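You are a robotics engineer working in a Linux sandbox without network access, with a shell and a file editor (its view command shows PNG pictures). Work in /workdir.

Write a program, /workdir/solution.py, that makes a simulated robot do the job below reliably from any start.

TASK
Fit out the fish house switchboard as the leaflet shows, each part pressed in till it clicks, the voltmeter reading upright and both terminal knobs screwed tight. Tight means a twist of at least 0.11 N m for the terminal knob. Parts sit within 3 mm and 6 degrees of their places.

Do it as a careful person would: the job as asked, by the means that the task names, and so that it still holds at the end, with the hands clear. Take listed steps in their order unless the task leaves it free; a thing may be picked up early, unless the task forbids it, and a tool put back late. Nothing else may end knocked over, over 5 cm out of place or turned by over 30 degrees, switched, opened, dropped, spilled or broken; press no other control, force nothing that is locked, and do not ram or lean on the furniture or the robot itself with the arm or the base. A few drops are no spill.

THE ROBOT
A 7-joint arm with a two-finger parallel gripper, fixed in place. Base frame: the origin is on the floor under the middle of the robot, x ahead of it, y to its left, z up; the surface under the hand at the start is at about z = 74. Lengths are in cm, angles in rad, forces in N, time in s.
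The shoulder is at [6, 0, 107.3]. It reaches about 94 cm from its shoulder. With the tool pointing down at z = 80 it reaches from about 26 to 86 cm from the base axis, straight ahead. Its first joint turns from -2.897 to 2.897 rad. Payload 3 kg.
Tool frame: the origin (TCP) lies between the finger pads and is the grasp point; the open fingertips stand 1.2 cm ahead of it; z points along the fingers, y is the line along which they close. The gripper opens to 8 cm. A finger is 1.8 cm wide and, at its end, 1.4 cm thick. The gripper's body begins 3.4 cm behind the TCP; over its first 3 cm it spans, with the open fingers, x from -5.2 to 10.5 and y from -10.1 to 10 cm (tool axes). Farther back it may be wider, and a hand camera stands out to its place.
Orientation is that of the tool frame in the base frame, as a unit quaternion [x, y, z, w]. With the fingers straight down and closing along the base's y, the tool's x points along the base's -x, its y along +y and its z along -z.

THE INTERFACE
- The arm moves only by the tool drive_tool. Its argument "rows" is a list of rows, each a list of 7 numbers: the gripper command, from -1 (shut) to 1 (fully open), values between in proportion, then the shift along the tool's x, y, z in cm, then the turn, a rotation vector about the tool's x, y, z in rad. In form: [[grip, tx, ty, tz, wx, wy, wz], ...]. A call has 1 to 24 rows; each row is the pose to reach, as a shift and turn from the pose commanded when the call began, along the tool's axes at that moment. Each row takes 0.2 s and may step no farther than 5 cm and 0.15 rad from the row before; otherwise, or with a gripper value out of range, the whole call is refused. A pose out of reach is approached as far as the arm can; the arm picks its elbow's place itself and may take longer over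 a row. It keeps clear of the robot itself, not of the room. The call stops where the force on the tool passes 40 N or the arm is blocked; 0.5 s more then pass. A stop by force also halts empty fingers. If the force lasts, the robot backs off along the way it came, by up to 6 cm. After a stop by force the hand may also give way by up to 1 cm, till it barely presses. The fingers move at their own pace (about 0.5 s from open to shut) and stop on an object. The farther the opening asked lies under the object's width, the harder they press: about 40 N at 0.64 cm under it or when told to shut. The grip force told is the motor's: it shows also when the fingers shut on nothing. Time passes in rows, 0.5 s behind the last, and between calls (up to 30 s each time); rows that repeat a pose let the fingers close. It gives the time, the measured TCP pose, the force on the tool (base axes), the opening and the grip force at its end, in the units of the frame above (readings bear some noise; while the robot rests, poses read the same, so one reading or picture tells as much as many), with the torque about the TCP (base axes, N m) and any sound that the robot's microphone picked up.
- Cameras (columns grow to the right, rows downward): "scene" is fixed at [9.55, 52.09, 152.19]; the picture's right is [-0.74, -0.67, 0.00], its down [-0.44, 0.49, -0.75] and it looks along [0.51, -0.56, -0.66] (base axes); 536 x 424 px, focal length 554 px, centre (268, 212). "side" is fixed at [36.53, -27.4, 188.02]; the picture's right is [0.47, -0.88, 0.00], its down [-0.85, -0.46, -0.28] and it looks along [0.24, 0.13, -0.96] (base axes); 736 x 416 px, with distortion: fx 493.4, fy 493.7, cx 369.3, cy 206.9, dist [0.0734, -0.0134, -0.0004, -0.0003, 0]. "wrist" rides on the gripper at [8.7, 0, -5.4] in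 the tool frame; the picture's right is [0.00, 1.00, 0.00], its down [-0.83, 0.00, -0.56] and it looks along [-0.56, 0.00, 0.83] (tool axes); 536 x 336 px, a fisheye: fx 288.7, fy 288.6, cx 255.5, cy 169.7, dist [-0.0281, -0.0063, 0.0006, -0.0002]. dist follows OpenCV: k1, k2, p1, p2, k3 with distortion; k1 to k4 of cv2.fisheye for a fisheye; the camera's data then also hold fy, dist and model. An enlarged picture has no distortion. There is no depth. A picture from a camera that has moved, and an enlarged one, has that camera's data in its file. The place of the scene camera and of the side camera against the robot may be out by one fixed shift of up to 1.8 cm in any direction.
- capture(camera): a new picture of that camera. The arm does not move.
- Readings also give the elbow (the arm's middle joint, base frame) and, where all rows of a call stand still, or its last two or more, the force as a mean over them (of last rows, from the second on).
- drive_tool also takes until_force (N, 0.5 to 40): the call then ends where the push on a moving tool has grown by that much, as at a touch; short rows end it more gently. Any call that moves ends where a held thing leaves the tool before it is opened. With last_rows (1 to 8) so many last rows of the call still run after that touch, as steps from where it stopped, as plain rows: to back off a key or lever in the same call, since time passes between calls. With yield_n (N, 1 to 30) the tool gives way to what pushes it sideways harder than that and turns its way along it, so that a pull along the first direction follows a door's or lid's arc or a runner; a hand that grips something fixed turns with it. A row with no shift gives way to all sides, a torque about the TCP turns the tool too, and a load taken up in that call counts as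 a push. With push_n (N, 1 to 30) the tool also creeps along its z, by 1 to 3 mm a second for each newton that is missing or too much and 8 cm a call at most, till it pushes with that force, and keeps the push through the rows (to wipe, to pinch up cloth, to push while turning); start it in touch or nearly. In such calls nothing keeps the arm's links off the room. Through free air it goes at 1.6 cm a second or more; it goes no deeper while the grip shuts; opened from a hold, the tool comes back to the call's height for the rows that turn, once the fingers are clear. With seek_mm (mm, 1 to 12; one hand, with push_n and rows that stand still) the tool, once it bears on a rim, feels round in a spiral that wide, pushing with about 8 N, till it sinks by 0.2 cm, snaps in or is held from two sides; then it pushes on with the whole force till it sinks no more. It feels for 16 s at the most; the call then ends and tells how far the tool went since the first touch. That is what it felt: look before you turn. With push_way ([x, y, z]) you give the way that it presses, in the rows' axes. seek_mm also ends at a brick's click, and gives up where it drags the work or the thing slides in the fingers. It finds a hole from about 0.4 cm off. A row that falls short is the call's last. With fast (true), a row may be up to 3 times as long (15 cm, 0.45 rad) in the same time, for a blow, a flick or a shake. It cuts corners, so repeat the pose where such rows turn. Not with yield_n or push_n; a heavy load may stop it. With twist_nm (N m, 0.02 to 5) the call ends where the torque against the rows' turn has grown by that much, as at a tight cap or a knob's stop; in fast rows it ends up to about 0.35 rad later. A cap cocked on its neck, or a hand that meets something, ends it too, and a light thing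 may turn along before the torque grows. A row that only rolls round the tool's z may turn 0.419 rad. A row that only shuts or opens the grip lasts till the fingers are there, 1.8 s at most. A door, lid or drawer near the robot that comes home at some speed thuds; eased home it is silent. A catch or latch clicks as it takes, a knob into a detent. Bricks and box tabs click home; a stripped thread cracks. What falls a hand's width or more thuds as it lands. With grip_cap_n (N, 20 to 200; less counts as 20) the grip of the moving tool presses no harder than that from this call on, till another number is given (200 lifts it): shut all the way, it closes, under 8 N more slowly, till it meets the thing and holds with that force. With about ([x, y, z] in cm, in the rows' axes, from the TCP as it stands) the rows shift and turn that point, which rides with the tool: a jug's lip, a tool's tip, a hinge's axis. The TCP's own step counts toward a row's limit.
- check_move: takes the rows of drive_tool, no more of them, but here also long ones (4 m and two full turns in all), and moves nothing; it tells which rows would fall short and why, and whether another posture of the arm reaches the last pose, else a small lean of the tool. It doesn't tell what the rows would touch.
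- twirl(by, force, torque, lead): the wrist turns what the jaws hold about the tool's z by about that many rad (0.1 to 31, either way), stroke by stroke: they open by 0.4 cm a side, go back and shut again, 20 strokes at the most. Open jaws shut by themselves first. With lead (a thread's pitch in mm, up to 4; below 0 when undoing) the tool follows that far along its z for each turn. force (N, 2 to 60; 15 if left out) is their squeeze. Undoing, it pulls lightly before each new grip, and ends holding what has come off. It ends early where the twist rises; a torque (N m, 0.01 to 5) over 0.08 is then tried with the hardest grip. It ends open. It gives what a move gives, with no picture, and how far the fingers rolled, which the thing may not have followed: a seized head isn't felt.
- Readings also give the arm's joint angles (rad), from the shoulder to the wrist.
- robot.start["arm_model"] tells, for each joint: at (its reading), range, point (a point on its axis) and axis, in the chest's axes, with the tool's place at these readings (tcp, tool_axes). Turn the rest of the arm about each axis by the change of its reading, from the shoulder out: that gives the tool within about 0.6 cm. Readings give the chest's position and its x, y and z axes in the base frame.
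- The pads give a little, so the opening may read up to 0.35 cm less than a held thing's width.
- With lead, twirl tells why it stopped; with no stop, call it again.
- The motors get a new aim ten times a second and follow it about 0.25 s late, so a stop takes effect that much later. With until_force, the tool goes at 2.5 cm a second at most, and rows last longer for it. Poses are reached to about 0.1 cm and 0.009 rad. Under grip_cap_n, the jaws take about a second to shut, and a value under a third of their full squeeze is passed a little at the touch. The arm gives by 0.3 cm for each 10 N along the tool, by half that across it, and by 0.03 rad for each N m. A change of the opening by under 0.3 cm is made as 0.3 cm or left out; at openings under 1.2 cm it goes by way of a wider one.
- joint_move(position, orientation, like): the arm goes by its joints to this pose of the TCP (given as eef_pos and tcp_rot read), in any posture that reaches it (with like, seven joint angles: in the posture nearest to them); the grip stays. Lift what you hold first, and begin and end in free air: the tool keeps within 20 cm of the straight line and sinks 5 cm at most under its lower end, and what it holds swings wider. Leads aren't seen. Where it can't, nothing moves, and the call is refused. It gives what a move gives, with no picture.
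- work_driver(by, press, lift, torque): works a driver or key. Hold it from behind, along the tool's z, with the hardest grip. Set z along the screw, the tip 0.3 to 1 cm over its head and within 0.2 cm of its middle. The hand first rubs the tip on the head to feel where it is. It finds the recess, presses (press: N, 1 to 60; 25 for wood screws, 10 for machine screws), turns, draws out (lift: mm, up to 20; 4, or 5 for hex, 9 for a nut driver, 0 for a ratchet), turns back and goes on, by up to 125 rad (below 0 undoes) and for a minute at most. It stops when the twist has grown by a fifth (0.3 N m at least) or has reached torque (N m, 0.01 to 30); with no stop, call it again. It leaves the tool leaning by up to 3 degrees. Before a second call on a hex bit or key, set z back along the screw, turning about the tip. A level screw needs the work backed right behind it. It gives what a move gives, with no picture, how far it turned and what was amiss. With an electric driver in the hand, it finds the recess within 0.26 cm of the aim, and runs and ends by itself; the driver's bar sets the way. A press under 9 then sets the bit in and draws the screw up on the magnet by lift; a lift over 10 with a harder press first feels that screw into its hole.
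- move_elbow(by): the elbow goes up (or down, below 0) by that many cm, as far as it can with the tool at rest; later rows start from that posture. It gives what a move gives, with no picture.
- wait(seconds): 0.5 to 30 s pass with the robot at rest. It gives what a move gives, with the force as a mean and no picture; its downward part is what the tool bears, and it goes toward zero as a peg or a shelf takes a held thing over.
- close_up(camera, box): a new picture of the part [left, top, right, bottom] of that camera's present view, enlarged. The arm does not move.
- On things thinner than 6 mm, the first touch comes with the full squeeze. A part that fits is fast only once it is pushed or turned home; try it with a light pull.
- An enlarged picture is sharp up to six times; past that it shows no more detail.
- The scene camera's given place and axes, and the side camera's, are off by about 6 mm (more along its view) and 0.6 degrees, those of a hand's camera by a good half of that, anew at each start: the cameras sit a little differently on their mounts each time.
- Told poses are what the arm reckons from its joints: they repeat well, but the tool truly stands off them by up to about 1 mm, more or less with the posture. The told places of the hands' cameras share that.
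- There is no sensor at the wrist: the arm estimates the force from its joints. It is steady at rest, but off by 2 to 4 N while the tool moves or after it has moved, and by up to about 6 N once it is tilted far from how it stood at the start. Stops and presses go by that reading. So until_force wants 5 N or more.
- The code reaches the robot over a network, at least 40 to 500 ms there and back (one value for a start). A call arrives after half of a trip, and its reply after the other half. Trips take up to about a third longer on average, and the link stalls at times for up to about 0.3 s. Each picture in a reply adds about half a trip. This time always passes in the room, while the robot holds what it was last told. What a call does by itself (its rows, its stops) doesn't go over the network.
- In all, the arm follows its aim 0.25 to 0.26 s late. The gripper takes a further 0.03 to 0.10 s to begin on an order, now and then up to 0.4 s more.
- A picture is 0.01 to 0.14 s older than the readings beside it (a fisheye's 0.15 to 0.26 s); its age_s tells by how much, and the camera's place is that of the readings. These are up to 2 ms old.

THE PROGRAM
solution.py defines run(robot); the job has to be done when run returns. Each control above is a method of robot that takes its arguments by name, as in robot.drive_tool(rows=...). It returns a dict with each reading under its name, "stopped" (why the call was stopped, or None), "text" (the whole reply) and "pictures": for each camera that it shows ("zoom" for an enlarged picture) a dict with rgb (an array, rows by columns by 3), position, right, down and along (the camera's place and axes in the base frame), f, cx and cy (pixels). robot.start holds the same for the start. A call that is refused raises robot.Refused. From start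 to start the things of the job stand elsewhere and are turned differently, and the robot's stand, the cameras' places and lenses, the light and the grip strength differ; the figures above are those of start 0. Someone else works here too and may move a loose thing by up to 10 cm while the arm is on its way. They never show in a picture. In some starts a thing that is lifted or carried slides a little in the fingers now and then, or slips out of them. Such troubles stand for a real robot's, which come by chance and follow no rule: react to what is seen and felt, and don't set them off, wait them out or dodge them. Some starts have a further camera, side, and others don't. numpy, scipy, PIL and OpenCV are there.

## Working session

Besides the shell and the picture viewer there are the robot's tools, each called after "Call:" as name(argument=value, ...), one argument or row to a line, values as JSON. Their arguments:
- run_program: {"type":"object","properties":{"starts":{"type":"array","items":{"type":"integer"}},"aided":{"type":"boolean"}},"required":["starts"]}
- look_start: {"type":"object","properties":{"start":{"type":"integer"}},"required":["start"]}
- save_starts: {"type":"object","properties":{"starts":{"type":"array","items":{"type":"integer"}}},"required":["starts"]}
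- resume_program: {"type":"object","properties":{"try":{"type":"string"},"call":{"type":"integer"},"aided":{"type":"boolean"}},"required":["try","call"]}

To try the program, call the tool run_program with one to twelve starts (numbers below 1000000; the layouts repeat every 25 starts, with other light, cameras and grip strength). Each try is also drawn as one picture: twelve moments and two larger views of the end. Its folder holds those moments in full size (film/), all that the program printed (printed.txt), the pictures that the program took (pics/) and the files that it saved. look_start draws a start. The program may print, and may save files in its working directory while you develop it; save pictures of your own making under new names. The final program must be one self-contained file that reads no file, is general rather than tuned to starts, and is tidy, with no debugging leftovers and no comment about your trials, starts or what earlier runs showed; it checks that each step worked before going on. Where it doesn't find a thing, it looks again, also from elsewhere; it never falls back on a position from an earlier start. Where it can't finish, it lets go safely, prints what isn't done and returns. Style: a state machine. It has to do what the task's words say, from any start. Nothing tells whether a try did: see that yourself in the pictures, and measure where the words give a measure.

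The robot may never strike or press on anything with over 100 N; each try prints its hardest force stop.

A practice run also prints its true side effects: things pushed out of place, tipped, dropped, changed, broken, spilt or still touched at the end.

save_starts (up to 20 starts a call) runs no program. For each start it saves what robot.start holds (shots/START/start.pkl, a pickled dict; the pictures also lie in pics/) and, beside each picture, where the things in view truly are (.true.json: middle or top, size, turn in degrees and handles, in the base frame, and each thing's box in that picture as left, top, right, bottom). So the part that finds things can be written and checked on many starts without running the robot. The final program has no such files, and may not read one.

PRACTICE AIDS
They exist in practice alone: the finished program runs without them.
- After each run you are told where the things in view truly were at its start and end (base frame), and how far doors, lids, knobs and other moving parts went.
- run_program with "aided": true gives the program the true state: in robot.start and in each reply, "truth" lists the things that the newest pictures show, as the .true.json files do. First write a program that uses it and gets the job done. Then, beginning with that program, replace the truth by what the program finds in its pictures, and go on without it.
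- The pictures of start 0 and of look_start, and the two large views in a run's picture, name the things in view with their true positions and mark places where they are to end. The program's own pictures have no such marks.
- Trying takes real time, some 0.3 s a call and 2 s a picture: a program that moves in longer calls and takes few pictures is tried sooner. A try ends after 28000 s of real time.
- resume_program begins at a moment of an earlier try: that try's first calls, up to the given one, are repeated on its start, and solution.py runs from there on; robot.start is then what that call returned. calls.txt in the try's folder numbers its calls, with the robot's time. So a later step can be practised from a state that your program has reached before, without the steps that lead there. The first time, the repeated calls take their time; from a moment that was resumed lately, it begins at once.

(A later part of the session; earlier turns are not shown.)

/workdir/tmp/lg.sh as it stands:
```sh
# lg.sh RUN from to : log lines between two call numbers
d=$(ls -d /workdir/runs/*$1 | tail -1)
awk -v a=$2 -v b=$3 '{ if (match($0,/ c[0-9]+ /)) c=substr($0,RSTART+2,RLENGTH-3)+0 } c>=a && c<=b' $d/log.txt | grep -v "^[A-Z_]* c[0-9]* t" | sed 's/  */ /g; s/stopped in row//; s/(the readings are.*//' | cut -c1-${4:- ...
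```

Call:
run_program(
  starts=[50,51,53,54,57,59],
)

```text
start 50: the program ran to its end; ended at 3896 s after 2404 calls; force stops 5, the hardest at 40 N; side effects: none; picture: runs/041_start50/film.png
truly, at the start (base frame, cm): flat fuse middle [78.1, -4.2, 74.2], turned -166.0 degrees; flat fuse middle [48.3, -33.3, 74.2], turned 114.0 degrees; flat fuse middle [45.8, -25.9, 74.2], turned 135.0 degrees; flat fuse middle [60.9, -29.2, 74.2], turned -113.0 degrees; flat fuse middle [36.8, -34.1, 74.2], turned 130.0 degrees; flat fuse middle [43.2, -31.7, 74.2], turned 55.0 degrees; fuse cover middle [75.8, -32.7, 75.2], turned -67.0 degrees; cube relay middle [46.9, 8.6, 75.4], turned -149.0 degrees; cube relay middle [78.0, 18.3, 75.4], turned 0.0 degrees; rocker switch middle [46.2, -0.1, 75.2], turned -107.0 degrees; rocker switch middle [68.6, 14.0, 75.2], turned 137.0 degrees; rocker switch middle [51.8, -26.7, 75.2], turned 37.0 degrees; voltmeter middle [79.3, 3.4, 75.8], turned 41.0 degrees; usb charger middle [59.8, 25.5, 75.8], turned -153.0 degrees; power outlet middle [59.8, 5.4, 75.8], turned -8.0 degrees; dome lamp middle [87.9, 25.0, 75.7], turned -157.0 degrees
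truly, at the end (base frame, cm): flat fuse middle [61.0, -22.6, 79.9], turned 90.0 degrees; flat fuse middle [35.0, -36.1, 74.2], turned 151.0 degrees; flat fuse middle [51.0, -28.1, 74.2], turned -20.0 degrees; flat fuse middle [58.4, -20.0, 79.9], turned 90.0 degrees; flat fuse middle [58.4, -22.5, 79.9], turned 90.0 degrees; fuse cover middle [61.0, -21.3, 80.0], turned -90.0 degrees; cube relay middle [64.0, -0.4, 80.4], turned 90.0 degrees; cube relay middle [64.0, -6.2, 80.3], turned -90.0 degrees; rocker switch middle [58.0, -0.5, 78.1], turned -90.0 degrees; rocker switch middle [58.0, -6.2, 78.1], turned 90.0 degrees; rocker switch middle [58.0, -11.9, 78.1], turned 90.0 degrees; voltmeter middle [69.8, -0.5, 77.7], turned -89.0 degrees; usb charger middle [69.8, -6.2, 77.7], turned -89.0 degrees; power outlet middle [69.8, -11.9, 77.7], turned -41.0 degrees; dome lamp middle [64.0, -11.9, 78.2], turned 123.0 degrees; terminal knob middle [70.2, -18.8, 79.9], turned 93.0 degrees
3[1]2[2]3D209 RECOVER>SURVEY@209 2[3]2[4]2D321 RECOVER>SURVEY@321 1[5]APPROACH>SURVEY@370 1D388 RECOVER>SURVEY@388 1[6]1TW11 [7]1D465 RECOVER>SURVEY@465 1SET_DOWN>SURVEY@491 2TW18 [8]1D563 RECOVER>SURVEY@563 2[9]3D771 RECOVER>SURVEY@771 1[10]3D847 RECOVER>SURVEY@847 1[11]3D920 RECOVER>SURVEY@920 1[12]3D996 RECOVER>SURVEY@996 1[13]2D1055 RECOVER>SURVEY@1055 1[14]2[15]8DRAG>SURVEY@1290 3STAND_IN_RACK>PUT_BACK@1361 1SET_DOWN>SURVEY@1370 1STAND_IN_RACK>PUT_BACK@1405 1SET_DOWN>SURVEY@1415 1STAND_IN_RACK>PUT_BACK@1450 1SET_DOWN>SURVEY@1459 1STAND_IN_RACK>PUT_BACK@1494 1SET_DOWN>SURVEY@1503 1STAND_IN_RACK>PUT_BACK@1538 1SET_DOWN>SURVEY@1547 CHOOSE>FINISH@1552 SKIP:red fuse GRASP>SURVEY@1560 GRASP>SURVEY@1573 GRASP>SURVEY@1586 2STAND_IN_RACK>PUT_BACK@1631 1SET_DOWN>SURVEY@1642 1STAND_IN_RACK>PUT_BACK@1664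 1SET_DOWN>SURVEY@1675 APPROACH>SURVEY@1683 1STAND_IN_RACK>PUT_BACK@1703 1SET_DOWN>SURVEY@1714 1STAND_IN_RACK>PUT_BACK@1735 1SET_DOWN>SURVEY@1745 1STAND_IN_RACK>PUT_BACK@1767 1SET_DOWN>SURVEY@1777 1STAND_IN_RACK>PUT_BACK@1814 1SET_DOWN>SURVEY@1824 1STAND_IN_RACK>PUT_BACK@1845 1SET_DOWN>SURVEY@1855 1STAND_IN_RACK>PUT_BACK@1876 1SET_DOWN>SURVEY@1886 1STAND_IN_RACK>PUT_BACK@1922 1SET_DOWN>SURVEY@1932 CHOOSE>FINISH@1937 SKIP:yellow fuse 2STAND_IN_RACK>PUT_BACK@1987 1SET_DOWN>SURVEY@1997 1STAND_IN_RACK>PUT_BACK@2032 1SET_DOWN>SURVEY@2042 2STAND_IN_RACK>PUT_BACK@2096 1SET_DOWN>SURVEY@2106 1STAND_IN_RACK>PUT_BACK@2127 1SET_DOWN>SURVEY@2137 2STAND_IN_RACK>PUT_BACK@2174 1SET_DOWN>SURVEY@2185 2STAND_IN_RACK>PUT_BACK@2237 1SET_DOWN>SURVEY@2247 1STAND_IN_RACK>PUT_BACK@2267 1SET_DOWN>SURVEY@2276 1STAND_IN_RACK>PUT_BACK@2297 1SET_DOWN>SURVEY@2306 1STAND_IN_RACK>PUT_BACK@2341 1SET_DOWN>SURVEY@2350 1STAND_IN_RACK>PUT_BACK@2385 1SET_DOWN>SURVEY@2394 CHOOSE>FINISH@2399 SKIP:blue fuse CHOOSE>FINISH@2400
calls 2401 pics 340 t 3895.4 cpu 186 real 3668

start 51: the program ran to its end; ended at 4306 s after 3328 calls; force stops 8, the hardest at 41 N; side effects: none; picture: runs/041_start51/film.png
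truly, at the start (base frame, cm): flat fuse middle [60.1, -34.9, 74.2], turned 24.0 degrees; flat fuse middle [67.1, -10.4, 74.2], turned -131.0 degrees; flat fuse middle [47.9, -9.9, 74.2], turned -61.0 degrees; flat fuse middle [76.5, -1.5, 74.2], turned 57.0 degrees; flat fuse middle [48.1, 6.5, 74.2], turned -35.0 degrees; flat fuse middle [74.1, -13.4, 74.2], turned -121.0 degrees; fuse cover middle [46.0, -1.8, 75.2], turned 21.0 degrees; cube relay middle [35.5, 27.1, 75.4], turned -123.0 degrees; cube relay middle [48.6, 11.5, 75.4], turned 24.0 degrees; rocker switch middle [73.1, 48.0, 75.2], turned -75.0 degrees; rocker switch middle [73.0, 30.0, 75.2], turned 4.0 degrees; rocker switch middle [48.5, 17.0, 75.2], turned 9.0 degrees; voltmeter middle [80.3, 39.7, 75.8], turned 154.0 degrees; usb charger middle [42.8, 35.1, 75.8], turned 167.0 degrees; power outlet middle [52.5, 32.1, 75.8], turned -92.0 degrees; dome lamp middle [76.7, 10.1, 75.7], turned 99.0 degrees
truly, at the end (base frame, cm): flat fuse middle [61.0, -2.5, 79.9], turned -90.0 degrees; flat fuse middle [58.4, 0.0, 79.9], turned -90.0 degrees; flat fuse middle [82.0, 8.2, 74.2], turned -93.0 degrees; flat fuse middle [61.7, -23.3, 76.1], turned 94.0 degrees; flat fuse middle [48.1, 6.5, 74.2], turned -35.0 degrees; flat fuse middle [58.4, -2.6, 79.9], turned -90.0 degrees; fuse cover middle [61.0, -1.3, 80.0], turned 90.0 degrees; cube relay middle [64.0, 19.5, 80.3], turned 90.0 degrees; cube relay middle [64.0, 13.8, 80.3], turned 90.0 degrees; rocker switch middle [58.0, 19.5, 78.1], turned -90.0 degrees; rocker switch middle [58.0, 13.8, 78.1], turned -90.0 degrees; rocker switch middle [57.7, 8.1, 79.1], turned -90.0 degrees; voltmeter middle [69.7, 19.0, 79.5], turned -83.0 degrees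; usb charger middle [69.2, 14.0, 79.5], turned 69.0 degrees; power outlet middle [69.8, 8.1, 77.7], turned -128.0 degrees; dome lamp middle [64.0, 8.1, 78.2], turned 0.0 degrees
3[1]3[2]4D242 RECOVER>SURVEY@242 1APPROACH>SURVEY@272 3[3]2[4]1D456 RECOVER>SURVEY@456 1[5]2D524 RECOVER>SURVEY@524 1CARRY>RECOVER@542 RECOVER>SURVEY@542 1CARRY>RECOVER@563 RECOVER>SURVEY@563 1CARRY>PUT_BACK@584 1CARRY>RECOVER@586 RECOVER>SURVEY@586 1CARRY>PUT_BACK@607 1CARRY>RECOVER@609 RECOVER>SURVEY@609 1CARRY>PUT_BACK@630 1CARRY>RECOVER@632 RECOVER>SURVEY@632 1CARRY>PUT_BACK@653 1CARRY>RECOVER@655 RECOVER>SURVEY@655 1[6]2D723 RECOVER>SURVEY@723 CHOOSE>FINISH@1320 SKIP:voltmeter 1D1334 RECOVER>SURVEY@1334 CHOOSE>FINISH@1972 SKIP:USB charger 1[7]3D2044 RECOVER>SURVEY@2044 2[8]2[9]3D2190 RECOVER>SURVEY@2190 1[10]3[11]3D2317 RECOVER>SURVEY@2317 1SET_DOWN>SURVEY@2346 1[12]3D2420 RECOVER>SURVEY@2420 CHOOSE>FINISH@3031 SKIP:red rocker 9DRAG>SURVEY@3208 GRASP>SURVEY@3224 GRASP>SURVEY@3237 APPROACH>SURVEY@3247 GRASP>SURVEY@3260 GRASP>SURVEY@3279 GRASP>SURVEY@3292 APPROACH>SURVEY@3302 GRASP>SURVEY@3315 CHOOSE>FINISH@3325 NF . .
calls 3327 pics 1174 t 4305.8 cpu 545 real 4281

start 53: the program ran to its end; ended at 3268 s after 2377 calls; force stops 4, the hardest at 40 N; side effects: pp fuse stand was pushed out of place; picture: runs/041_start53/film.png
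truly, at the start (base frame, cm): flat fuse middle [44.6, 15.8, 74.2], turned -53.0 degrees; flat fuse middle [47.7, 4.5, 74.2], turned -30.0 degrees; flat fuse middle [57.8, -24.4, 74.2], turned 110.0 degrees; flat fuse middle [65.5, -6.8, 74.2], turned 154.0 degrees; flat fuse middle [40.7, -18.6, 74.2], turned -145.0 degrees; flat fuse middle [47.7, -4.9, 74.2], turned -39.0 degrees; fuse cover middle [75.8, -9.4, 75.2], turned 28.0 degrees; cube relay middle [57.5, 42.4, 75.4], turned 125.0 degrees; cube relay middle [84.6, 42.7, 75.4], turned 59.0 degrees; rocker switch middle [46.2, 25.7, 75.2], turned -23.0 degrees; rocker switch middle [38.0, 38.9, 75.2], turned 8.0 degrees; rocker switch middle [52.6, 34.1, 75.2], turned -162.0 degrees; voltmeter middle [36.1, 29.9, 75.8], turned 119.0 degrees; usb charger middle [38.8, 21.1, 75.8], turned 52.0 degrees; power outlet middle [54.4, 53.2, 75.8], turned -46.0 degrees; dome lamp middle [77.0, 18.0, 75.7], turned -144.0 degrees
truly, at the end (base frame, cm): flat fuse middle [61.8, -9.4, 76.1], turned 90.0 degrees; flat fuse middle [58.4, 5.0, 79.9], turned -90.0 degrees; flat fuse middle [58.4, 2.4, 79.9], turned -90.0 degrees; flat fuse middle [61.0, 2.5, 79.9], turned -90.0 degrees; flat fuse middle [63.1, -27.0, 74.2], turned -174.0 degrees; flat fuse middle [47.7, -4.9, 74.2], turned -39.0 degrees; fuse cover middle [61.0, 3.7, 80.0], turned 90.0 degrees; cube relay middle [64.0, 24.5, 80.4], turned 90.0 degrees; cube relay middle [64.0, 18.8, 80.3], turned -90.0 degrees; rocker switch middle [58.0, 24.5, 78.1], turned -90.0 degrees; rocker switch middle [58.0, 18.8, 78.1], turned -90.0 degrees; rocker switch middle [58.0, 13.1, 78.1], turned 90.0 degrees; voltmeter middle [69.3, 24.2, 79.5], turned -171.0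 degrees; usb charger middle [69.8, 18.8, 77.7], turned 90.0 degrees; power outlet middle [69.7, 12.5, 79.5], turned -97.0 degrees; dome lamp middle [64.0, 13.1, 78.2], turned -14.0 degrees
3[1]2[2]3[3]1D222 RECOVER>SURVEY@222 1[4]1D264 RECOVER>SURVEY@264 1[5]1D316 RECOVER>SURVEY@316 1CARRY>PUT_BACK@333 1CARRY>RECOVER@335 RECOVER>SURVEY@335 1CARRY>PUT_BACK@354 2[6]2D415 RECOVER>SURVEY@415 CHOOSE>FINISH@831 SKIP:voltmeter 2TW12 [7]APPROACH>SURVEY@878 1D896 RECOVER>SURVEY@896 CHOOSE>FINISH@1347 SKIP:power outlet 3D1396 RECOVER>SURVEY@1396 2[8]2D1475 RECOVER>SURVEY@1475 1[9]3D1553 RECOVER>SURVEY@1553 1[10]2[11]3D1667 RECOVER>SURVEY@1667 APPROACH>SURVEY@1679 1INSERT>PUT_BACK@1725 1SET_DOWN>SURVEY@1732 1[12]3[13]4DRAG>SURVEY@1905 GRASP>SURVEY@1921 APPROACH>SURVEY@1931 APPROACH>SURVEY@1947 APPROACH>SURVEY@1957 GRASP>SURVEY@1970 GRASP>SURVEY@1983 GRASP>SURVEY@1996 GRASP>SURVEY@2012 GRASP>SURVEY@2031 APPROACH>SURVEY@2045 GRASP>SURVEY@2058 CHOOSE>FINISH@2064 SKIP:red fuse 2STAND_IN_RACK>PUT_BACK@2112 1SET_DOWN>SURVEY@2119 GRASP>SURVEY@2131 GRASP>SURVEY@2143 GRASP>SURVEY@2155 GRASP>SURVEY@2167 GRASP>SURVEY@2179 GRASP>SURVEY@2191 GRASP>SURVEY@2203 GRASP>SURVEY@2215 GRASP>SURVEY@2227 GRASP>SURVEY@2239 GRASP>SURVEY@2251 GRASP>SURVEY@2263 GRASP>SURVEY@2275 GRASP>SURVEY@2287 GRASP>SURVEY@2299 GRASP>SURVEY@2311 GRASP>SURVEY@2323 GRASP>SURVEY@2335 GRASP>SURVEY@2347 GRASP>SURVEY@2359 GRASP>SURVEY@2371 CHOOSE>FINISH@2376 NF .
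calls 2377 pics 711 t 3268.4 cpu 352 real 3300

start 54: the program ran to its end; ended at 2584 s after 1939 calls; force stops 3, the hardest at 40 N; side effects: none; picture: runs/041_start54/film.png
truly, at the start (base frame, cm): flat fuse middle [29.6, -31.2, 74.2], turned -52.0 degrees; flat fuse middle [45.5, -25.8, 74.2], turned 58.0 degrees; flat fuse middle [22.3, -40.5, 74.2], turned -61.0 degrees; flat fuse middle [46.6, -21.5, 74.2], turned 146.0 degrees; flat fuse middle [42.3, -34.4, 74.2], turned 67.0 degrees; flat fuse middle [36.8, -22.7, 74.2], turned -28.0 degrees; fuse cover middle [27.0, -55.5, 75.2], turned 149.0 degrees; cube relay middle [50.4, -16.9, 75.4], turned -81.0 degrees; cube relay middle [83.0, -23.7, 75.4], turned -135.0 degrees; rocker switch middle [78.5, -2.5, 75.2], turned -144.0 degrees; rocker switch middle [79.9, -16.4, 75.2], turned 41.0 degrees; rocker switch middle [75.4, 13.2, 75.2], turned 170.0 degrees; voltmeter middle [64.0, -2.6, 75.8], turned -135.0 degrees; usb charger middle [88.7, -2.4, 75.8], turned -177.0 degrees; power outlet middle [54.4, -6.3, 75.8], turned -156.0 degrees; dome lamp middle [74.5, -10.8, 75.7], turned -103.0 degrees
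truly, at the end (base frame, cm): flat fuse middle [43.3, -43.1, 76.1], turned -141.0 degrees; flat fuse middle [51.8, -30.8, 79.9], turned -135.0 degrees; flat fuse middle [22.3, -40.5, 74.2], turned -61.0 degrees; flat fuse middle [51.9, -34.3, 79.9], turned -135.0 degrees; flat fuse middle [32.7, -42.9, 74.2], turned -127.0 degrees; flat fuse middle [50.1, -32.5, 79.9], turned -135.0 degrees; fuse cover middle [52.8, -33.5, 80.0], turned -135.0 degrees; cube relay middle [69.7, -20.9, 80.3], turned -135.0 degrees; cube relay middle [65.6, -24.9, 80.3], turned -135.0 degrees; rocker switch middle [65.4, -16.7, 78.1], turned -135.0 degrees; rocker switch middle [61.4, -20.7, 78.1], turned 45.0 degrees; rocker switch middle [57.2, -24.6, 79.5], turned 45.0 degrees; voltmeter middle [73.7, -25.0, 77.7], turned -134.0 degrees; usb charger middle [69.7, -29.0, 77.7], turned -135.0 degrees; power outlet middle [65.7, -33.0, 77.7], turned -161.0 degrees; dome lamp middle [61.6, -28.9, 78.2], turned 136.0 degrees
3[1]3D167 RECOVER>SURVEY@167 1[2]2[3]1[4]1[5]2D312 RECOVER>SURVEY@312 1CARRY>PUT_BACK@329 1CARRY>RECOVER@331 RECOVER>SURVEY@331 1CARRY>PUT_BACK@348 1CARRY>RECOVER@350 RECOVER>SURVEY@350 1CARRY>RECOVER@367 RECOVER>SURVEY@367 1CARRY>PUT_BACK@384 1CARRY>RECOVER@386 RECOVER>SURVEY@386 1CARRY>PUT_BACK@403 1CARRY>RECOVER@405 RECOVER>SURVEY@405 1CARRY>PUT_BACK@422 1CARRY>RECOVER@424 RECOVER>SURVEY@424 1CARRY>PUT_BACK@441 1CARRY>RECOVER@443 RECOVER>SURVEY@443 1CARRY>PUT_BACK@460 1CARRY>RECOVER@462 RECOVER>FINISH@462 SKIP:black knob 1TW16 [6]2D523 RECOVER>SURVEY@523 1TW-8 [7]1D575 RECOVER>SURVEY@575 1[8]3D657 RECOVER>SURVEY@657 2[9]2CARRY>RECOVER@738 RECOVER>SURVEY@738 2[10]3D829 RECOVER>SURVEY@829 1[11]2CARRY>RECOVER@885 RECOVER>SURVEY@885 2D920 RECOVER>SURVEY@920 1[12]3[13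]2D1036 RECOVER>SURVEY@1036 CHOOSE>SURVEY@1048 CHOOSE>SURVEY@1169 CHOOSE>FINISH@1227 SKIP:red rocker 2DRAG>SURVEY@1276 APPROACH>SURVEY@1286 APPROACH>SURVEY@1297 GRASP>SURVEY@1311 GRASP>SURVEY@1324 APPROACH>SURVEY@1342 GRASP>SURVEY@1356 APPROACH>SURVEY@1371 GRASP>SURVEY@1384 CHOOSE>SURVEY@1418 GRASP>SURVEY@1449 APPROACH>SURVEY@1459 APPROACH>SURVEY@1474 GRASP>SURVEY@1487 APPROACH>SURVEY@1497 GRASP>SURVEY@1511 CHOOSE>FINISH@1547 SKIP:red fuse 2STAND_IN_RACK>PUT_BACK@1600 1SET_DOWN>SURVEY@1609 1STAND_IN_RACK>PUT_BACK@1629 1SET_DOWN>SURVEY@1638 1STAND_IN_RACK>PUT_BACK@1658 1SET_DOWN>SURVEY@1668 1STAND_IN_RACK>PUT_BACK@1703 1SET_DOWN>SURVEY@1713 1STAND_IN_RACK>PUT_BACK@1748 1SET_DOWN>SURVEY@1758 1STAND_IN_RACK>PUT_BACK@1778 1SET_DOWN>SURVEY@1787 1STAND_IN_RACK>PUT_BACK@1822 1SET_DOWN>SURVEY@1831 1STAND_IN_RACK>PUT_BACK@1851 1SET_DOWN>SURVEY@1860 1STAND_IN_RACK>PUT_BACK@1880 1SET_DOWN>SURVEY@1889 1STAND_IN_RACK>PUT_BACK@1909 1SET_DOWN>SURVEY@1919 1CARRY>RECOVER@1937 RECOVER>FINISH@1937 NF .
calls 1939 pics 420 t 2584.1 cpu 222 real 2640

start 57: the program ran to its end; ended at 3787 s after 2672 calls; force stops 4, the hardest at 48 N; side effects: none; picture: runs/041_start57/film.png
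truly, at the start (base frame, cm): flat fuse middle [75.9, -27.6, 74.2], turned 24.0 degrees; flat fuse middle [69.1, -25.5, 74.2], turned -154.0 degrees; flat fuse middle [43.0, -13.9, 74.2], turned 52.0 degrees; flat fuse middle [72.4, -44.8, 74.2], turned 47.0 degrees; flat fuse middle [75.6, -33.3, 74.2], turned 129.0 degrees; flat fuse middle [64.2, -25.0, 74.2], turned 130.0 degrees; fuse cover middle [44.2, -23.6, 75.2], turned 58.0 degrees; cube relay middle [51.4, -14.2, 75.4], turned -40.0 degrees; cube relay middle [72.2, 44.7, 75.4], turned 98.0 degrees; rocker switch middle [52.6, 24.9, 75.2], turned -126.0 degrees; rocker switch middle [44.9, 3.6, 75.2], turned -77.0 degrees; rocker switch middle [52.1, -4.3, 75.2], turned 140.0 degrees; voltmeter middle [59.0, 26.9, 75.8], turned -169.0 degrees; usb charger middle [43.1, 10.5, 75.8], turned -50.0 degrees; power outlet middle [73.9, 34.4, 75.8], turned -78.0 degrees; dome lamp middle [36.5, 29.0, 75.7], turned -123.0 degrees
truly, at the end (base frame, cm): flat fuse middle [61.0, -12.6, 79.9], turned -90.0 degrees; flat fuse middle [63.0, 30.0, 74.2], turned 67.0 degrees; flat fuse middle [51.2, -25.4, 74.2], turned -105.0 degrees; flat fuse middle [61.8, -29.6, 76.1], turned -93.0 degrees; flat fuse middle [58.4, -10.1, 79.9], turned -90.0 degrees; flat fuse middle [58.4, -12.6, 79.9], turned 90.0 degrees; fuse cover middle [61.0, -11.3, 80.0], turned 90.0 degrees; cube relay middle [64.0, 3.8, 80.3], turned -90.0 degrees; cube relay middle [64.0, 9.5, 80.3], turned 90.0 degrees; rocker switch middle [58.0, 9.5, 78.1], turned -90.0 degrees; rocker switch middle [58.0, 3.8, 78.1], turned -90.0 degrees; rocker switch middle [58.0, -1.9, 78.1], turned 90.0 degrees; voltmeter middle [69.8, 9.5, 77.7], turned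 -90.0 degrees; usb charger middle [69.8, 3.8, 77.7], turned -90.0 degrees; power outlet middle [69.8, -1.9, 77.7], turned -130.0 degrees; dome lamp middle [68.5, 0.8, 80.3], turned 36.0 degrees
3D108 RECOVER>SURVEY@108 1PRESS>PRESS_ON_TOP@136 [1]3D195 RECOVER>SURVEY@195 1[2]3D271 RECOVER>SURVEY@271 4[3]2D387 RECOVER>SURVEY@387 1[4]1[5]1D459 RECOVER>SURVEY@459 1ALIGN>PUT_BACK@480 2[6]1TW-9 [7]2D576 RECOVER>SURVEY@576 2TW-13 [8]1D741 RECOVER>SURVEY@741 2[9]2D826 RECOVER>SURVEY@826 CHOOSE>FINISH@1241 SKIP:lamp 2D1273 RECOVER>SURVEY@1273 1[10]3[11]2[12]2D1428 RECOVER>SURVEY@1428 1[13]3D1508 RECOVER>SURVEY@1508 APPROACH>SURVEY@1524 APPROACH>SURVEY@1537 3[14]12DRAG>SURVEY@1836 APPROACH>SURVEY@1846 APPROACH>SURVEY@1856 GRASP>SURVEY@1869 GRASP>SURVEY@1882 GRASP>SURVEY@1898 GRASP>SURVEY@1911 CHOOSE>FINISH@1917 SKIP:red fuse 2CARRY>RECOVER@1949 RECOVER>SURVEY@1949 2CARRY>RECOVER@1983 RECOVER>SURVEY@1983 2CARRY>RECOVER@2020 RECOVER>SURVEY@2020 1STAND_IN_RACK>PUT_BACK@2041 1SET_DOWN>SURVEY@2050 1STAND_IN_RACK>PUT_BACK@2070 1SET_DOWN>SURVEY@2079 1STAND_IN_RACK>PUT_BACK@2099 1SET_DOWN>SURVEY@2108 1CARRY>RECOVER@2125 RECOVER>SURVEY@2125 2STAND_IN_RACK>PUT_BACK@2162 1SET_DOWN>SURVEY@2172 1STAND_IN_RACK>PUT_BACK@2208 1SET_DOWN>SURVEY@2219 1STAND_IN_RACK>PUT_BACK@2255 1SET_DOWN>SURVEY@2266 CHOOSE>FINISH@2271 SKIP:yellow fuse 2STAND_IN_RACK>PUT_BACK@2320 1SET_DOWN>SURVEY@2330 1STAND_IN_RACK>PUT_BACK@2365 1SET_DOWN>SURVEY@2375 2STAND_IN_RACK>PUT_BACK@2429 1CARRY>RECOVER@2433 RECOVER>SURVEY@2433 2APPROACH>SURVEY@2500 2STAND_IN_RACK>PUT_BACK@2542 1SET_DOWN>SURVEY@2553 1STAND_IN_RACK>PUT_BACK@2574 1SET_DOWN>SURVEY@2585 1CARRY>RECOVER@2603 RECOVER>SURVEY@2603 1CARRY>RECOVER@2617 RECOVER>SURVEY@2617 2CHOOSE>FINISH@2670 NF
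calls 2672 pics 527 t 3787.2 cpu 265 real 3664

start 59: the program ran to its end; ended at 3457 s after 2095 calls; force stops 1, the hardest at 40 N; side effects: none; picture: runs/041_start59/film.png
truly, at the start (base frame, cm): flat fuse middle [62.8, -53.7, 74.2], turned 152.0 degrees; flat fuse middle [68.8, -43.7, 74.2], turned 54.0 degrees; flat fuse middle [52.7, -27.9, 74.2], turned -154.0 degrees; flat fuse middle [42.1, -41.1, 74.2], turned -105.0 degrees; flat fuse middle [39.9, -17.1, 74.2], turned -85.0 degrees; flat fuse middle [80.9, -10.4, 74.2], turned 145.0 degrees; fuse cover middle [76.9, -37.6, 75.2], turned -36.0 degrees; cube relay middle [56.0, 10.2, 75.4], turned -104.0 degrees; cube relay middle [80.5, 23.7, 75.4], turned -77.0 degrees; rocker switch middle [53.3, 23.7, 75.2], turned 140.0 degrees; rocker switch middle [40.0, -6.1, 75.2], turned -115.0 degrees; rocker switch middle [44.0, -11.9, 75.2], turned 117.0 degrees; voltmeter middle [50.4, 14.1, 75.8], turned 75.0 degrees; usb charger middle [68.8, 8.4, 75.8], turned 109.0 degrees; power outlet middle [49.7, -2.3, 75.8], turned 63.0 degrees; dome lamp middle [63.6, 18.7, 75.7], turned -145.0 degrees
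truly, at the end (base frame, cm): flat fuse middle [30.5, -52.3, 74.2], turned 65.0 degrees; flat fuse middle [61.4, -34.9, 76.1], turned -94.0 degrees; flat fuse middle [58.4, -22.6, 79.9], turned 90.0 degrees; flat fuse middle [61.0, -22.6, 79.9], turned 90.0 degrees; flat fuse middle [58.4, -20.0, 79.9], turned 90.0 degrees; flat fuse middle [53.1, -40.9, 74.9], turned 94.0 degrees; fuse cover middle [61.0, -21.3, 80.0], turned -90.0 degrees; cube relay middle [64.0, -0.5, 80.4], turned -90.0 degrees; cube relay middle [64.0, -6.2, 80.4], turned -90.0 degrees; rocker switch middle [58.0, -0.5, 78.1], turned 90.0 degrees; rocker switch middle [58.0, -6.2, 78.1], turned -90.0 degrees; rocker switch middle [58.0, -11.9, 78.1], turned 90.0 degrees; voltmeter middle [69.8, -0.5, 77.7], turned -89.0 degrees; usb charger middle [69.8, -6.2, 77.7], turned 90.0 degrees; power outlet middle [69.8, -11.9, 77.7], turned 58.0 degrees; dome lamp middle [64.0, -11.9, 78.2], turned 92.0 degrees
3D119 RECOVER>SURVEY@119 1[1]3[2]3D260 RECOVER>SURVEY@260 2[3]2[4]1D355 RECOVER>SURVEY@355 1[5]1[6]1TW8 [7]1TW13 [8]2D515 RECOVER>SURVEY@515 1[9]2[10]2[11]3D676 RECOVER>SURVEY@676 1[12]2D733 RECOVER>SURVEY@733 1[13]3D813 RECOVER>SURVEY@813 1[14]3D888 RECOVER>SURVEY@888 1[15]3DRAG>SURVEY@983 3DRAG>SURVEY@1051 3DRAG>SURVEY@1120 8DRAG>SURVEY@1289 CHOOSE>FINISH@1294 SKIP:red fuse 3DRAG>SURVEY@1358 4DRAG>SURVEY@1454 GRASP>SURVEY@1470 GRASP>SURVEY@1486 APPROACH>SURVEY@1496 APPROACH>SURVEY@1506 APPROACH>SURVEY@1545 APPROACH>SURVEY@1558 GRASP>SURVEY@1571 APPROACH>SURVEY@1663 APPROACH>SURVEY@1672 APPROACH>SURVEY@1696 APPROACH>SURVEY@1706 CHOOSE>FINISH@1712 SKIP:yellow fuse 2STAND_IN_RACK>PUT_BACK@1746 1SET_DOWN>SURVEY@1756 1STAND_IN_RACK>PUT_BACK@1777 1SET_DOWN>SURVEY@1788 1STAND_IN_RACK>PUT_BACK@1809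 1SET_DOWN>SURVEY@1819 1STAND_IN_RACK>PUT_BACK@1840 1SET_DOWN>SURVEY@1850 1APPROACH>SURVEY@1879 APPROACH>SURVEY@1889 GRASP>SURVEY@1904 GRASP>SURVEY@1919 GRASP>SURVEY@1934 GRASP>SURVEY@1949 GRASP>SURVEY@1964 GRASP>SURVEY@1979 GRASP>SURVEY@1994 GRASP>SURVEY@2009 GRASP>SURVEY@2024 APPROACH>SURVEY@2058 GRASP>SURVEY@2073 APPROACH>SURVEY@2083 CHOOSE>FINISH@2089 SKIP:blue fuse CHOOSE>FINISH@2090
calls 2091 pics 399 t 3456.7 cpu 219 real 3248
```

```bash
cd /workdir
for x in "041_start51 723" "041_start51 1334" "041_start51 2420" "041_start53 415" "041_start53 896" "041_start54 1036" "041_start57 826"; do set -- $x; echo $x; sh tmp/lg.sh $1 $2 $(($2+14)) 120 | grep -E "look v.* 8$|recognise" | head -4; done; sh tmp/lg.sh 041_start53 316 338 150; cat tmp/pvs.py
```

```text
041_start51 723
 recognise at [74.5 10.53 74.99] -> None
 recognise at [74.67 10.62 74.99] -> None
 c733 look v168 [68.54 18.05 78.19] 8
 recognise at [68.54 18.05 78.19] -> None
041_start51 1334
 recognise at [74.45 10.08 74.99] -> None
 recognise at [74.66 10.64 74.99] -> None
 c1344 look v467 [68.54 18.05 78.19] 8
 recognise at [68.54 18.05 78.19] -> None
041_start51 2420
 recognise at [ 58.78 -14.94 74.99] -> None
 recognise at [ 58.78 -13.65 74.99] -> None
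 c2430 look v827 [59.54 8.05 78.18] 8
 recognise at [59.54 8.05 78.18] -> None
041_start53 415
 recognise at [74.35 15.56 75. ] -> None
 recognise at [74.47 19.38 75. ] -> None
 recognise at [74.78 18.92 75. ] -> None
 c426 look v81 [68.53 23.04 78.21] 8
041_start53 896
 recognise at [74.55 16.06 75. ] -> None
 recognise at [74.44 19.15 75. ] -> None
 c906 look v302 [68.53 13.04 78.2 ] 8
 recognise at [68.53 13.04 78.2 ] -> None
041_start54 1036
 c1044 look v155 [ 58.34 -25.88 78.2 ] 8
 recognise at [ 58.34 -25.88 78.2 ] -> red rocker [ 57.12 -24.62 79.84] sl0 y45
 recognise at [ 57.12 -24.62 79.84] -> red fuse [ 58.66 -24.44 78.43] sl89 y-120
041_start57 826
 recognise at [ 82.92 -14.88 74.97] -> None
 recognise at [ 79.16 -13.23 74.97] -> None
 c836 look v164 [59.43 -2. 78.18] 8
 recognise at [59.43 -2. 78.18] -> None
 c316 t565 rows 1 at [70.18 1.24 83.76] err [-0.03 0.01 -0.03] 0.3 F [ 1.6 -0.8 1.5] w 3.27 
 DROP c316 black knob [70.18 1.24 83.76] 
 c317 t566 rows 1 at [70.18 1.24 83.77] err [0. 0. 0.01] 0.0 F [ 1.6 -1. 1.3] w 8.01 
 c318 t568 swing at [75.08 4.16 95.58] err [ 0.05 -0.01 -0.04] q [ 0.1 0.9 -0. 1. -0.2 1.6 -0.4] dq 0.00 w 8.01 
 c320 look v62
 c321 t571 swing at [73.32 6.13 91.78] err [ 0.01 0.01 -0.03] q [ 0.1 0.8 0. 1.2 -0.2 1.5 -0.4] dq 0.01 w 8.01 
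 c323 look v63
 c324 look v64 [68.53 3.04 78.2 ] 8
 recognise at [68.53 3.04 78.2 ] -> black knob [70.07 1.28 80.47] sl0 y-90
 >> 5 black knob [70.07 1.28 80.47] sl0 y-90 -> board [70.23 1.24 79. ] tilt -0 width 2.0
 c325 t575 rows 1 at [73.31 6.09 91.84] err [ 0. -0.03 0.03] 0.1 F [1.8 0.2 2.5] w 3.3 
 c326 t577 swing at [70.06 1.28 83.78] err [-0.01 -0. 0. ] q [ 0. 0.6 0. 1.9 -0. 0.7 -0.8] dq 0.01 w 3.3 
 c328 look v65 [70.07 1.28 80.47] 2.830883165420617
 look_again black knob [70.07 1.28 80.47] sl0 y-90 -> black knob [70.23 1.2 80.48] sl0 y-86 0.90
 c329 t580 rows 1 at [70.16 1.2 83.79] err [-0.07 -0. 0.01] 0.3 F [ 1.7 -0.5 2.7] w 3.3 
 c330 t581 rows 3u at [70.2 1.21 81.21] err [-0.03 0.01 -0.07] 0.2 F [ 1.7 -0.1 2.2] w 3.3 
 c331 t582 rows 1 at [70.23 1.2 81.25] err [ 0. -0. -0.03] 0.3 F [2.6 0.2 2. ] w 1.89 
 c332 t583 rows 1 at [70.11 1.03 82.13] err [-0.12 -0.17 -1.65] 0.5 F [ 12.8 -4.2 -31.2] w 1.89 
 c333 t584 swing at [70.1 1.04 82.14] err [-0.12 -0.2 -1.42] q [ 0. 0.6 0. 1.9 -0. 0.7 -0.8] dq 0.03 w 1.86 
 c334 t585 rows 1 at [70.22 1.29 86.05] err [0.12 0.25 1.41] 0.6 F [ 1.2 -0.4 0.1] w 0.0 STOP  1: the held thing left the tool; the commanded pose is 
 c335 t586 rows 1 at [70.21 1.28 88.51] err [-0.01 -0.01 -0.04] 0.1 F [ 0.8 -0.7 0.5] w 0.0 
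 c336 t588 rows 1 at [70.24 1.28 88.54] err [0.03 0. 0.03] 0.1 F [ 1. -1.3 1.3] w 8.01 
 c337 t589 swing at [72.94 6.25 95.57] err [-0. 0.01 -0.05] q [ 0.2 0.7 -0. 1.4 -0.3 1.4 -0.8] dq 0.03 w 8.01 
from lib import *
ims=[]
for a in sys.argv[1:]:
    r,ns=a.split(':')
    for n in map(int,ns.split(',')):
        im=runview(rundir(r),n).raw[:,:,::-1].copy(); cv2.putText(im,'%s:%d'%(r[-2:],n),(5,30),0,1,(0,255,255),2); ims.append(im)
sheet(ims,min(4,len(ims)),380 if len(ims)>2 else 536)
```

```bash
cd /workdir/tmp && python pvs.py 041_start51:168,467,827 041_start53:81,302 041_start54:155 041_start57:164,166
```

```text
(no output)
```

View /workdir/tmp/a.png

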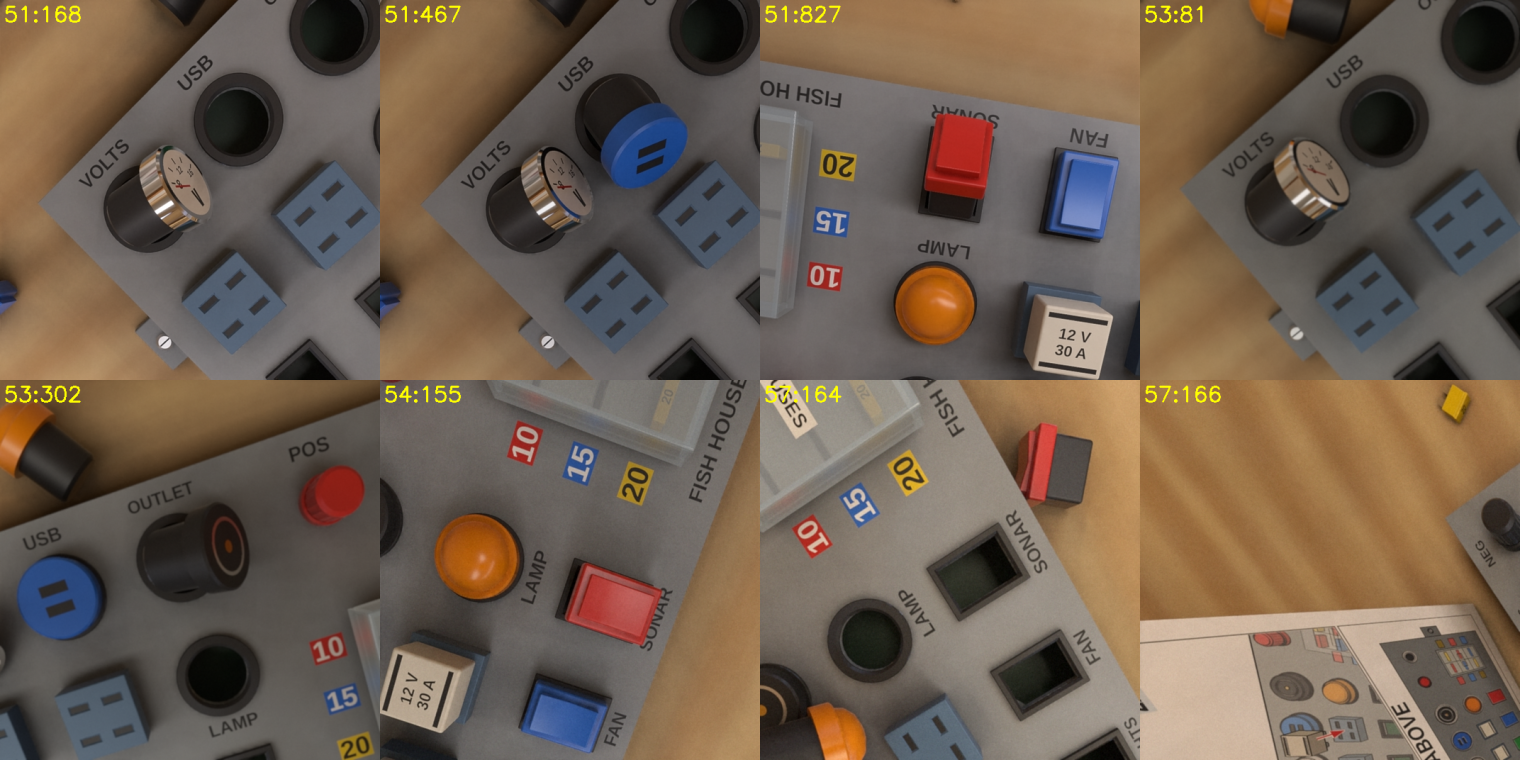

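```bash
cd /workdir && sh tmp/lg.sh 041_start50 1275 1375 150 | grep -E ">>|rack fit|probe|look_again|recognise.*fuse|in hand|look v" | cut -c1-130 | head -40; echo; sh tmp/lg.sh 041_start54 1547 1640 150 | grep -E ">>|rack fit|probe|look_again|recognise.*fuse|in hand" | cut -c1-130 | head -20
```

```text
 probe -> True [-0.05 0.11 0.33]
 >> 15 red fuse [ 53.16 -34.83 75.95] sl0 y90 -> drag [ 48.83 -37.33 75.66] tilt 0 width None
 c1283 look v217 [ 53.16 -34.83 75.95] 2.8596323032349593
 look_again red fuse [ 53.16 -34.83 75.95] sl0 y90 -> red fuse [ 53.17 -34.87 75.95] sl0 y90 1.00
 c1294 look v218
 c1295 look v219 [ 54.96 -39.03 75.66] 9
 rack fit [ 0.05 0.16 -0. ] -6.72 0.10 len 61 [ 55.01 -38.87 75.66]
 c1296 look v220 [ 51.97 -36.02 74.88] 3
 recognise at [ 51.97 -36.02 74.88] -> red fuse [ 52.04 -35.91 76.62] sl0 y94
 >> 15 red fuse [ 52.04 -35.91 76.62] sl0 y94 -> bench [ 55.05 -52.02 74.53] tilt 18 width 1.88
 c1300 look v221 [ 52.04 -35.91 76.62] 2.8596323032349593
 recognise at [ 52.04 -35.91 76.62] -> red fuse [ 51.68 -35.99 76.62] sl0 y96
 look_again red fuse [ 52.04 -35.91 76.62] sl0 y94 -> red fuse [ 51.68 -35.99 76.62] sl0 y96 0.63
 >> 15 red fuse [ 55.05 -52.02 74.82] sl0 y94 -> bench [ 47.05 -52.03 74.53] tilt 0 width 1.88
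 c1315 look v222 [ 55.05 -52.02 74.82] 2.8596323032349593
 look_again red fuse [ 55.05 -52.02 74.82] sl0 y94 -> red fuse [ 55.47 -52.12 74.82] sl0 y93 0.97
 >> 15 red fuse [ 47.05 -52.03 74.82] sl0 y94 -> drag [ 52.05 -52.03 74.53] tilt 0 width None
 c1330 look v223 [ 47.05 -52.03 74.82] 2.8596323032349593
 recognise at [ 47.05 -52.03 74.82] -> red fuse [ 46.48 -52.12 74.12] sl89 y-176
 look_again red fuse [ 47.05 -52.03 74.82] sl0 y94 -> red fuse [ 46.48 -52.12 74.12] sl89 y-176 0.99
 >> 15 red fuse [ 46.48 -52.12 74.12] sl89 y-176 -> rack [ 53.16 -43.23 75.66] tilt 50 width 1.88
 c1335 look v224 [ 46.48 -52.12 74.12] 2.8596323032349593
 look_again red fuse [ 46.48 -52.12 74.12] sl89 y-176 -> red fuse [ 46.49 -52.1 74.12] sl89 y-176 1.00
 c1346 look v225 [ 53.16 -43.23 75.66] 7
 in hand [-0.04 -0. 0.11] [ 0.04 0.14 -0.03] 0.93
 rack fit [ 0.19 -0.49 -0.01] -5.51 0.40 len 55 [ 55.15 -39.52 75.65]
 probe -> False [-0.06 -0.37 0.66]
 c1374 look v226
 c1375 look v227 [ 54.96 -39.03 75.66] 9
 rack fit [0.07 0.01 0. ] -5.95 0.08 len 61 [ 55.03 -39.02 75.66]
 >> 15 red fuse [ 39.05 -52.03 74.12] sl89 y-176 -> rack [ 53.16 -43.23 75.66] tilt 50 width 1.88

 recognise at [ 42.47 -45.78 74.99] -> red fuse [ 41.98 -43.09 74.94] sl0 y37
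 >> 13 yellow fuse [ 42.28 -34.44 74.23] sl89 y-24 -> bench [ 29.5 -53.55 74.23] tilt -12 width None
 look_again yellow fuse [ 42.28 -34.44 74.23] sl89 y-24 -> yellow fuse [ 42.26 -34.46 74.23] sl89 y-24 1.00
 >> 13 yellow fuse [ 29.67 -53.79 74.23] sl89 y-54 -> rack [ 34.38 -46.06 75.77] tilt 50 width 1.88
 recognise at [ 29.67 -53.79 74.23] -> yellow fuse [ 30.04 -53.81 74.23] sl89 y-75
 look_again yellow fuse [ 29.67 -53.79 74.23] sl89 y-54 -> yellow fuse [ 30.04 -53.81 74.23] sl89 y-75 0.98
 >> 13 yellow fuse [ 30.04 -53.81 74.23] sl89 y-75 -> rack [ 34.38 -46.06 75.77] tilt 50 width 1.88
 look_again yellow fuse [ 30.04 -53.81 74.23] sl89 y-75 -> yellow fuse [ 30.05 -53.8 74.23] sl89 y-75 1.00
 in hand [ 0. -0.01 0.11] [ 0.04 -0.23 -0.03] 0.96
 rack fit [-0.18 -0.1 0. ] 0.32 0.37 len 55 [ 35.91 -41.92 75.77]
 probe -> False [-0.03 -0.23 0.7 ]
 rack fit [0.46 0.38 0. ] -3.25 0.12 len 61 [ 36.55 -41.45 75.77]
 >> 13 yellow fuse [ 24.02 -48.12 74.23] sl89 y-75 -> rack [ 31.85 -43.5 75.77] tilt 50 width 1.88
 look_again yellow fuse [ 24.02 -48.12 74.23] sl89 y-75 -> yellow fuse [ 24.06 -48.12 74.24] sl89 y-75 1.00
 in hand [-0.01 -0.02 0.11] [ 0.08 -0.36 -0.06] 0.94
 rack fit [-0.17 -0.01 0. ] 1.31 0.21 len 46 [ 35.93 -41.84 75.77]
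```

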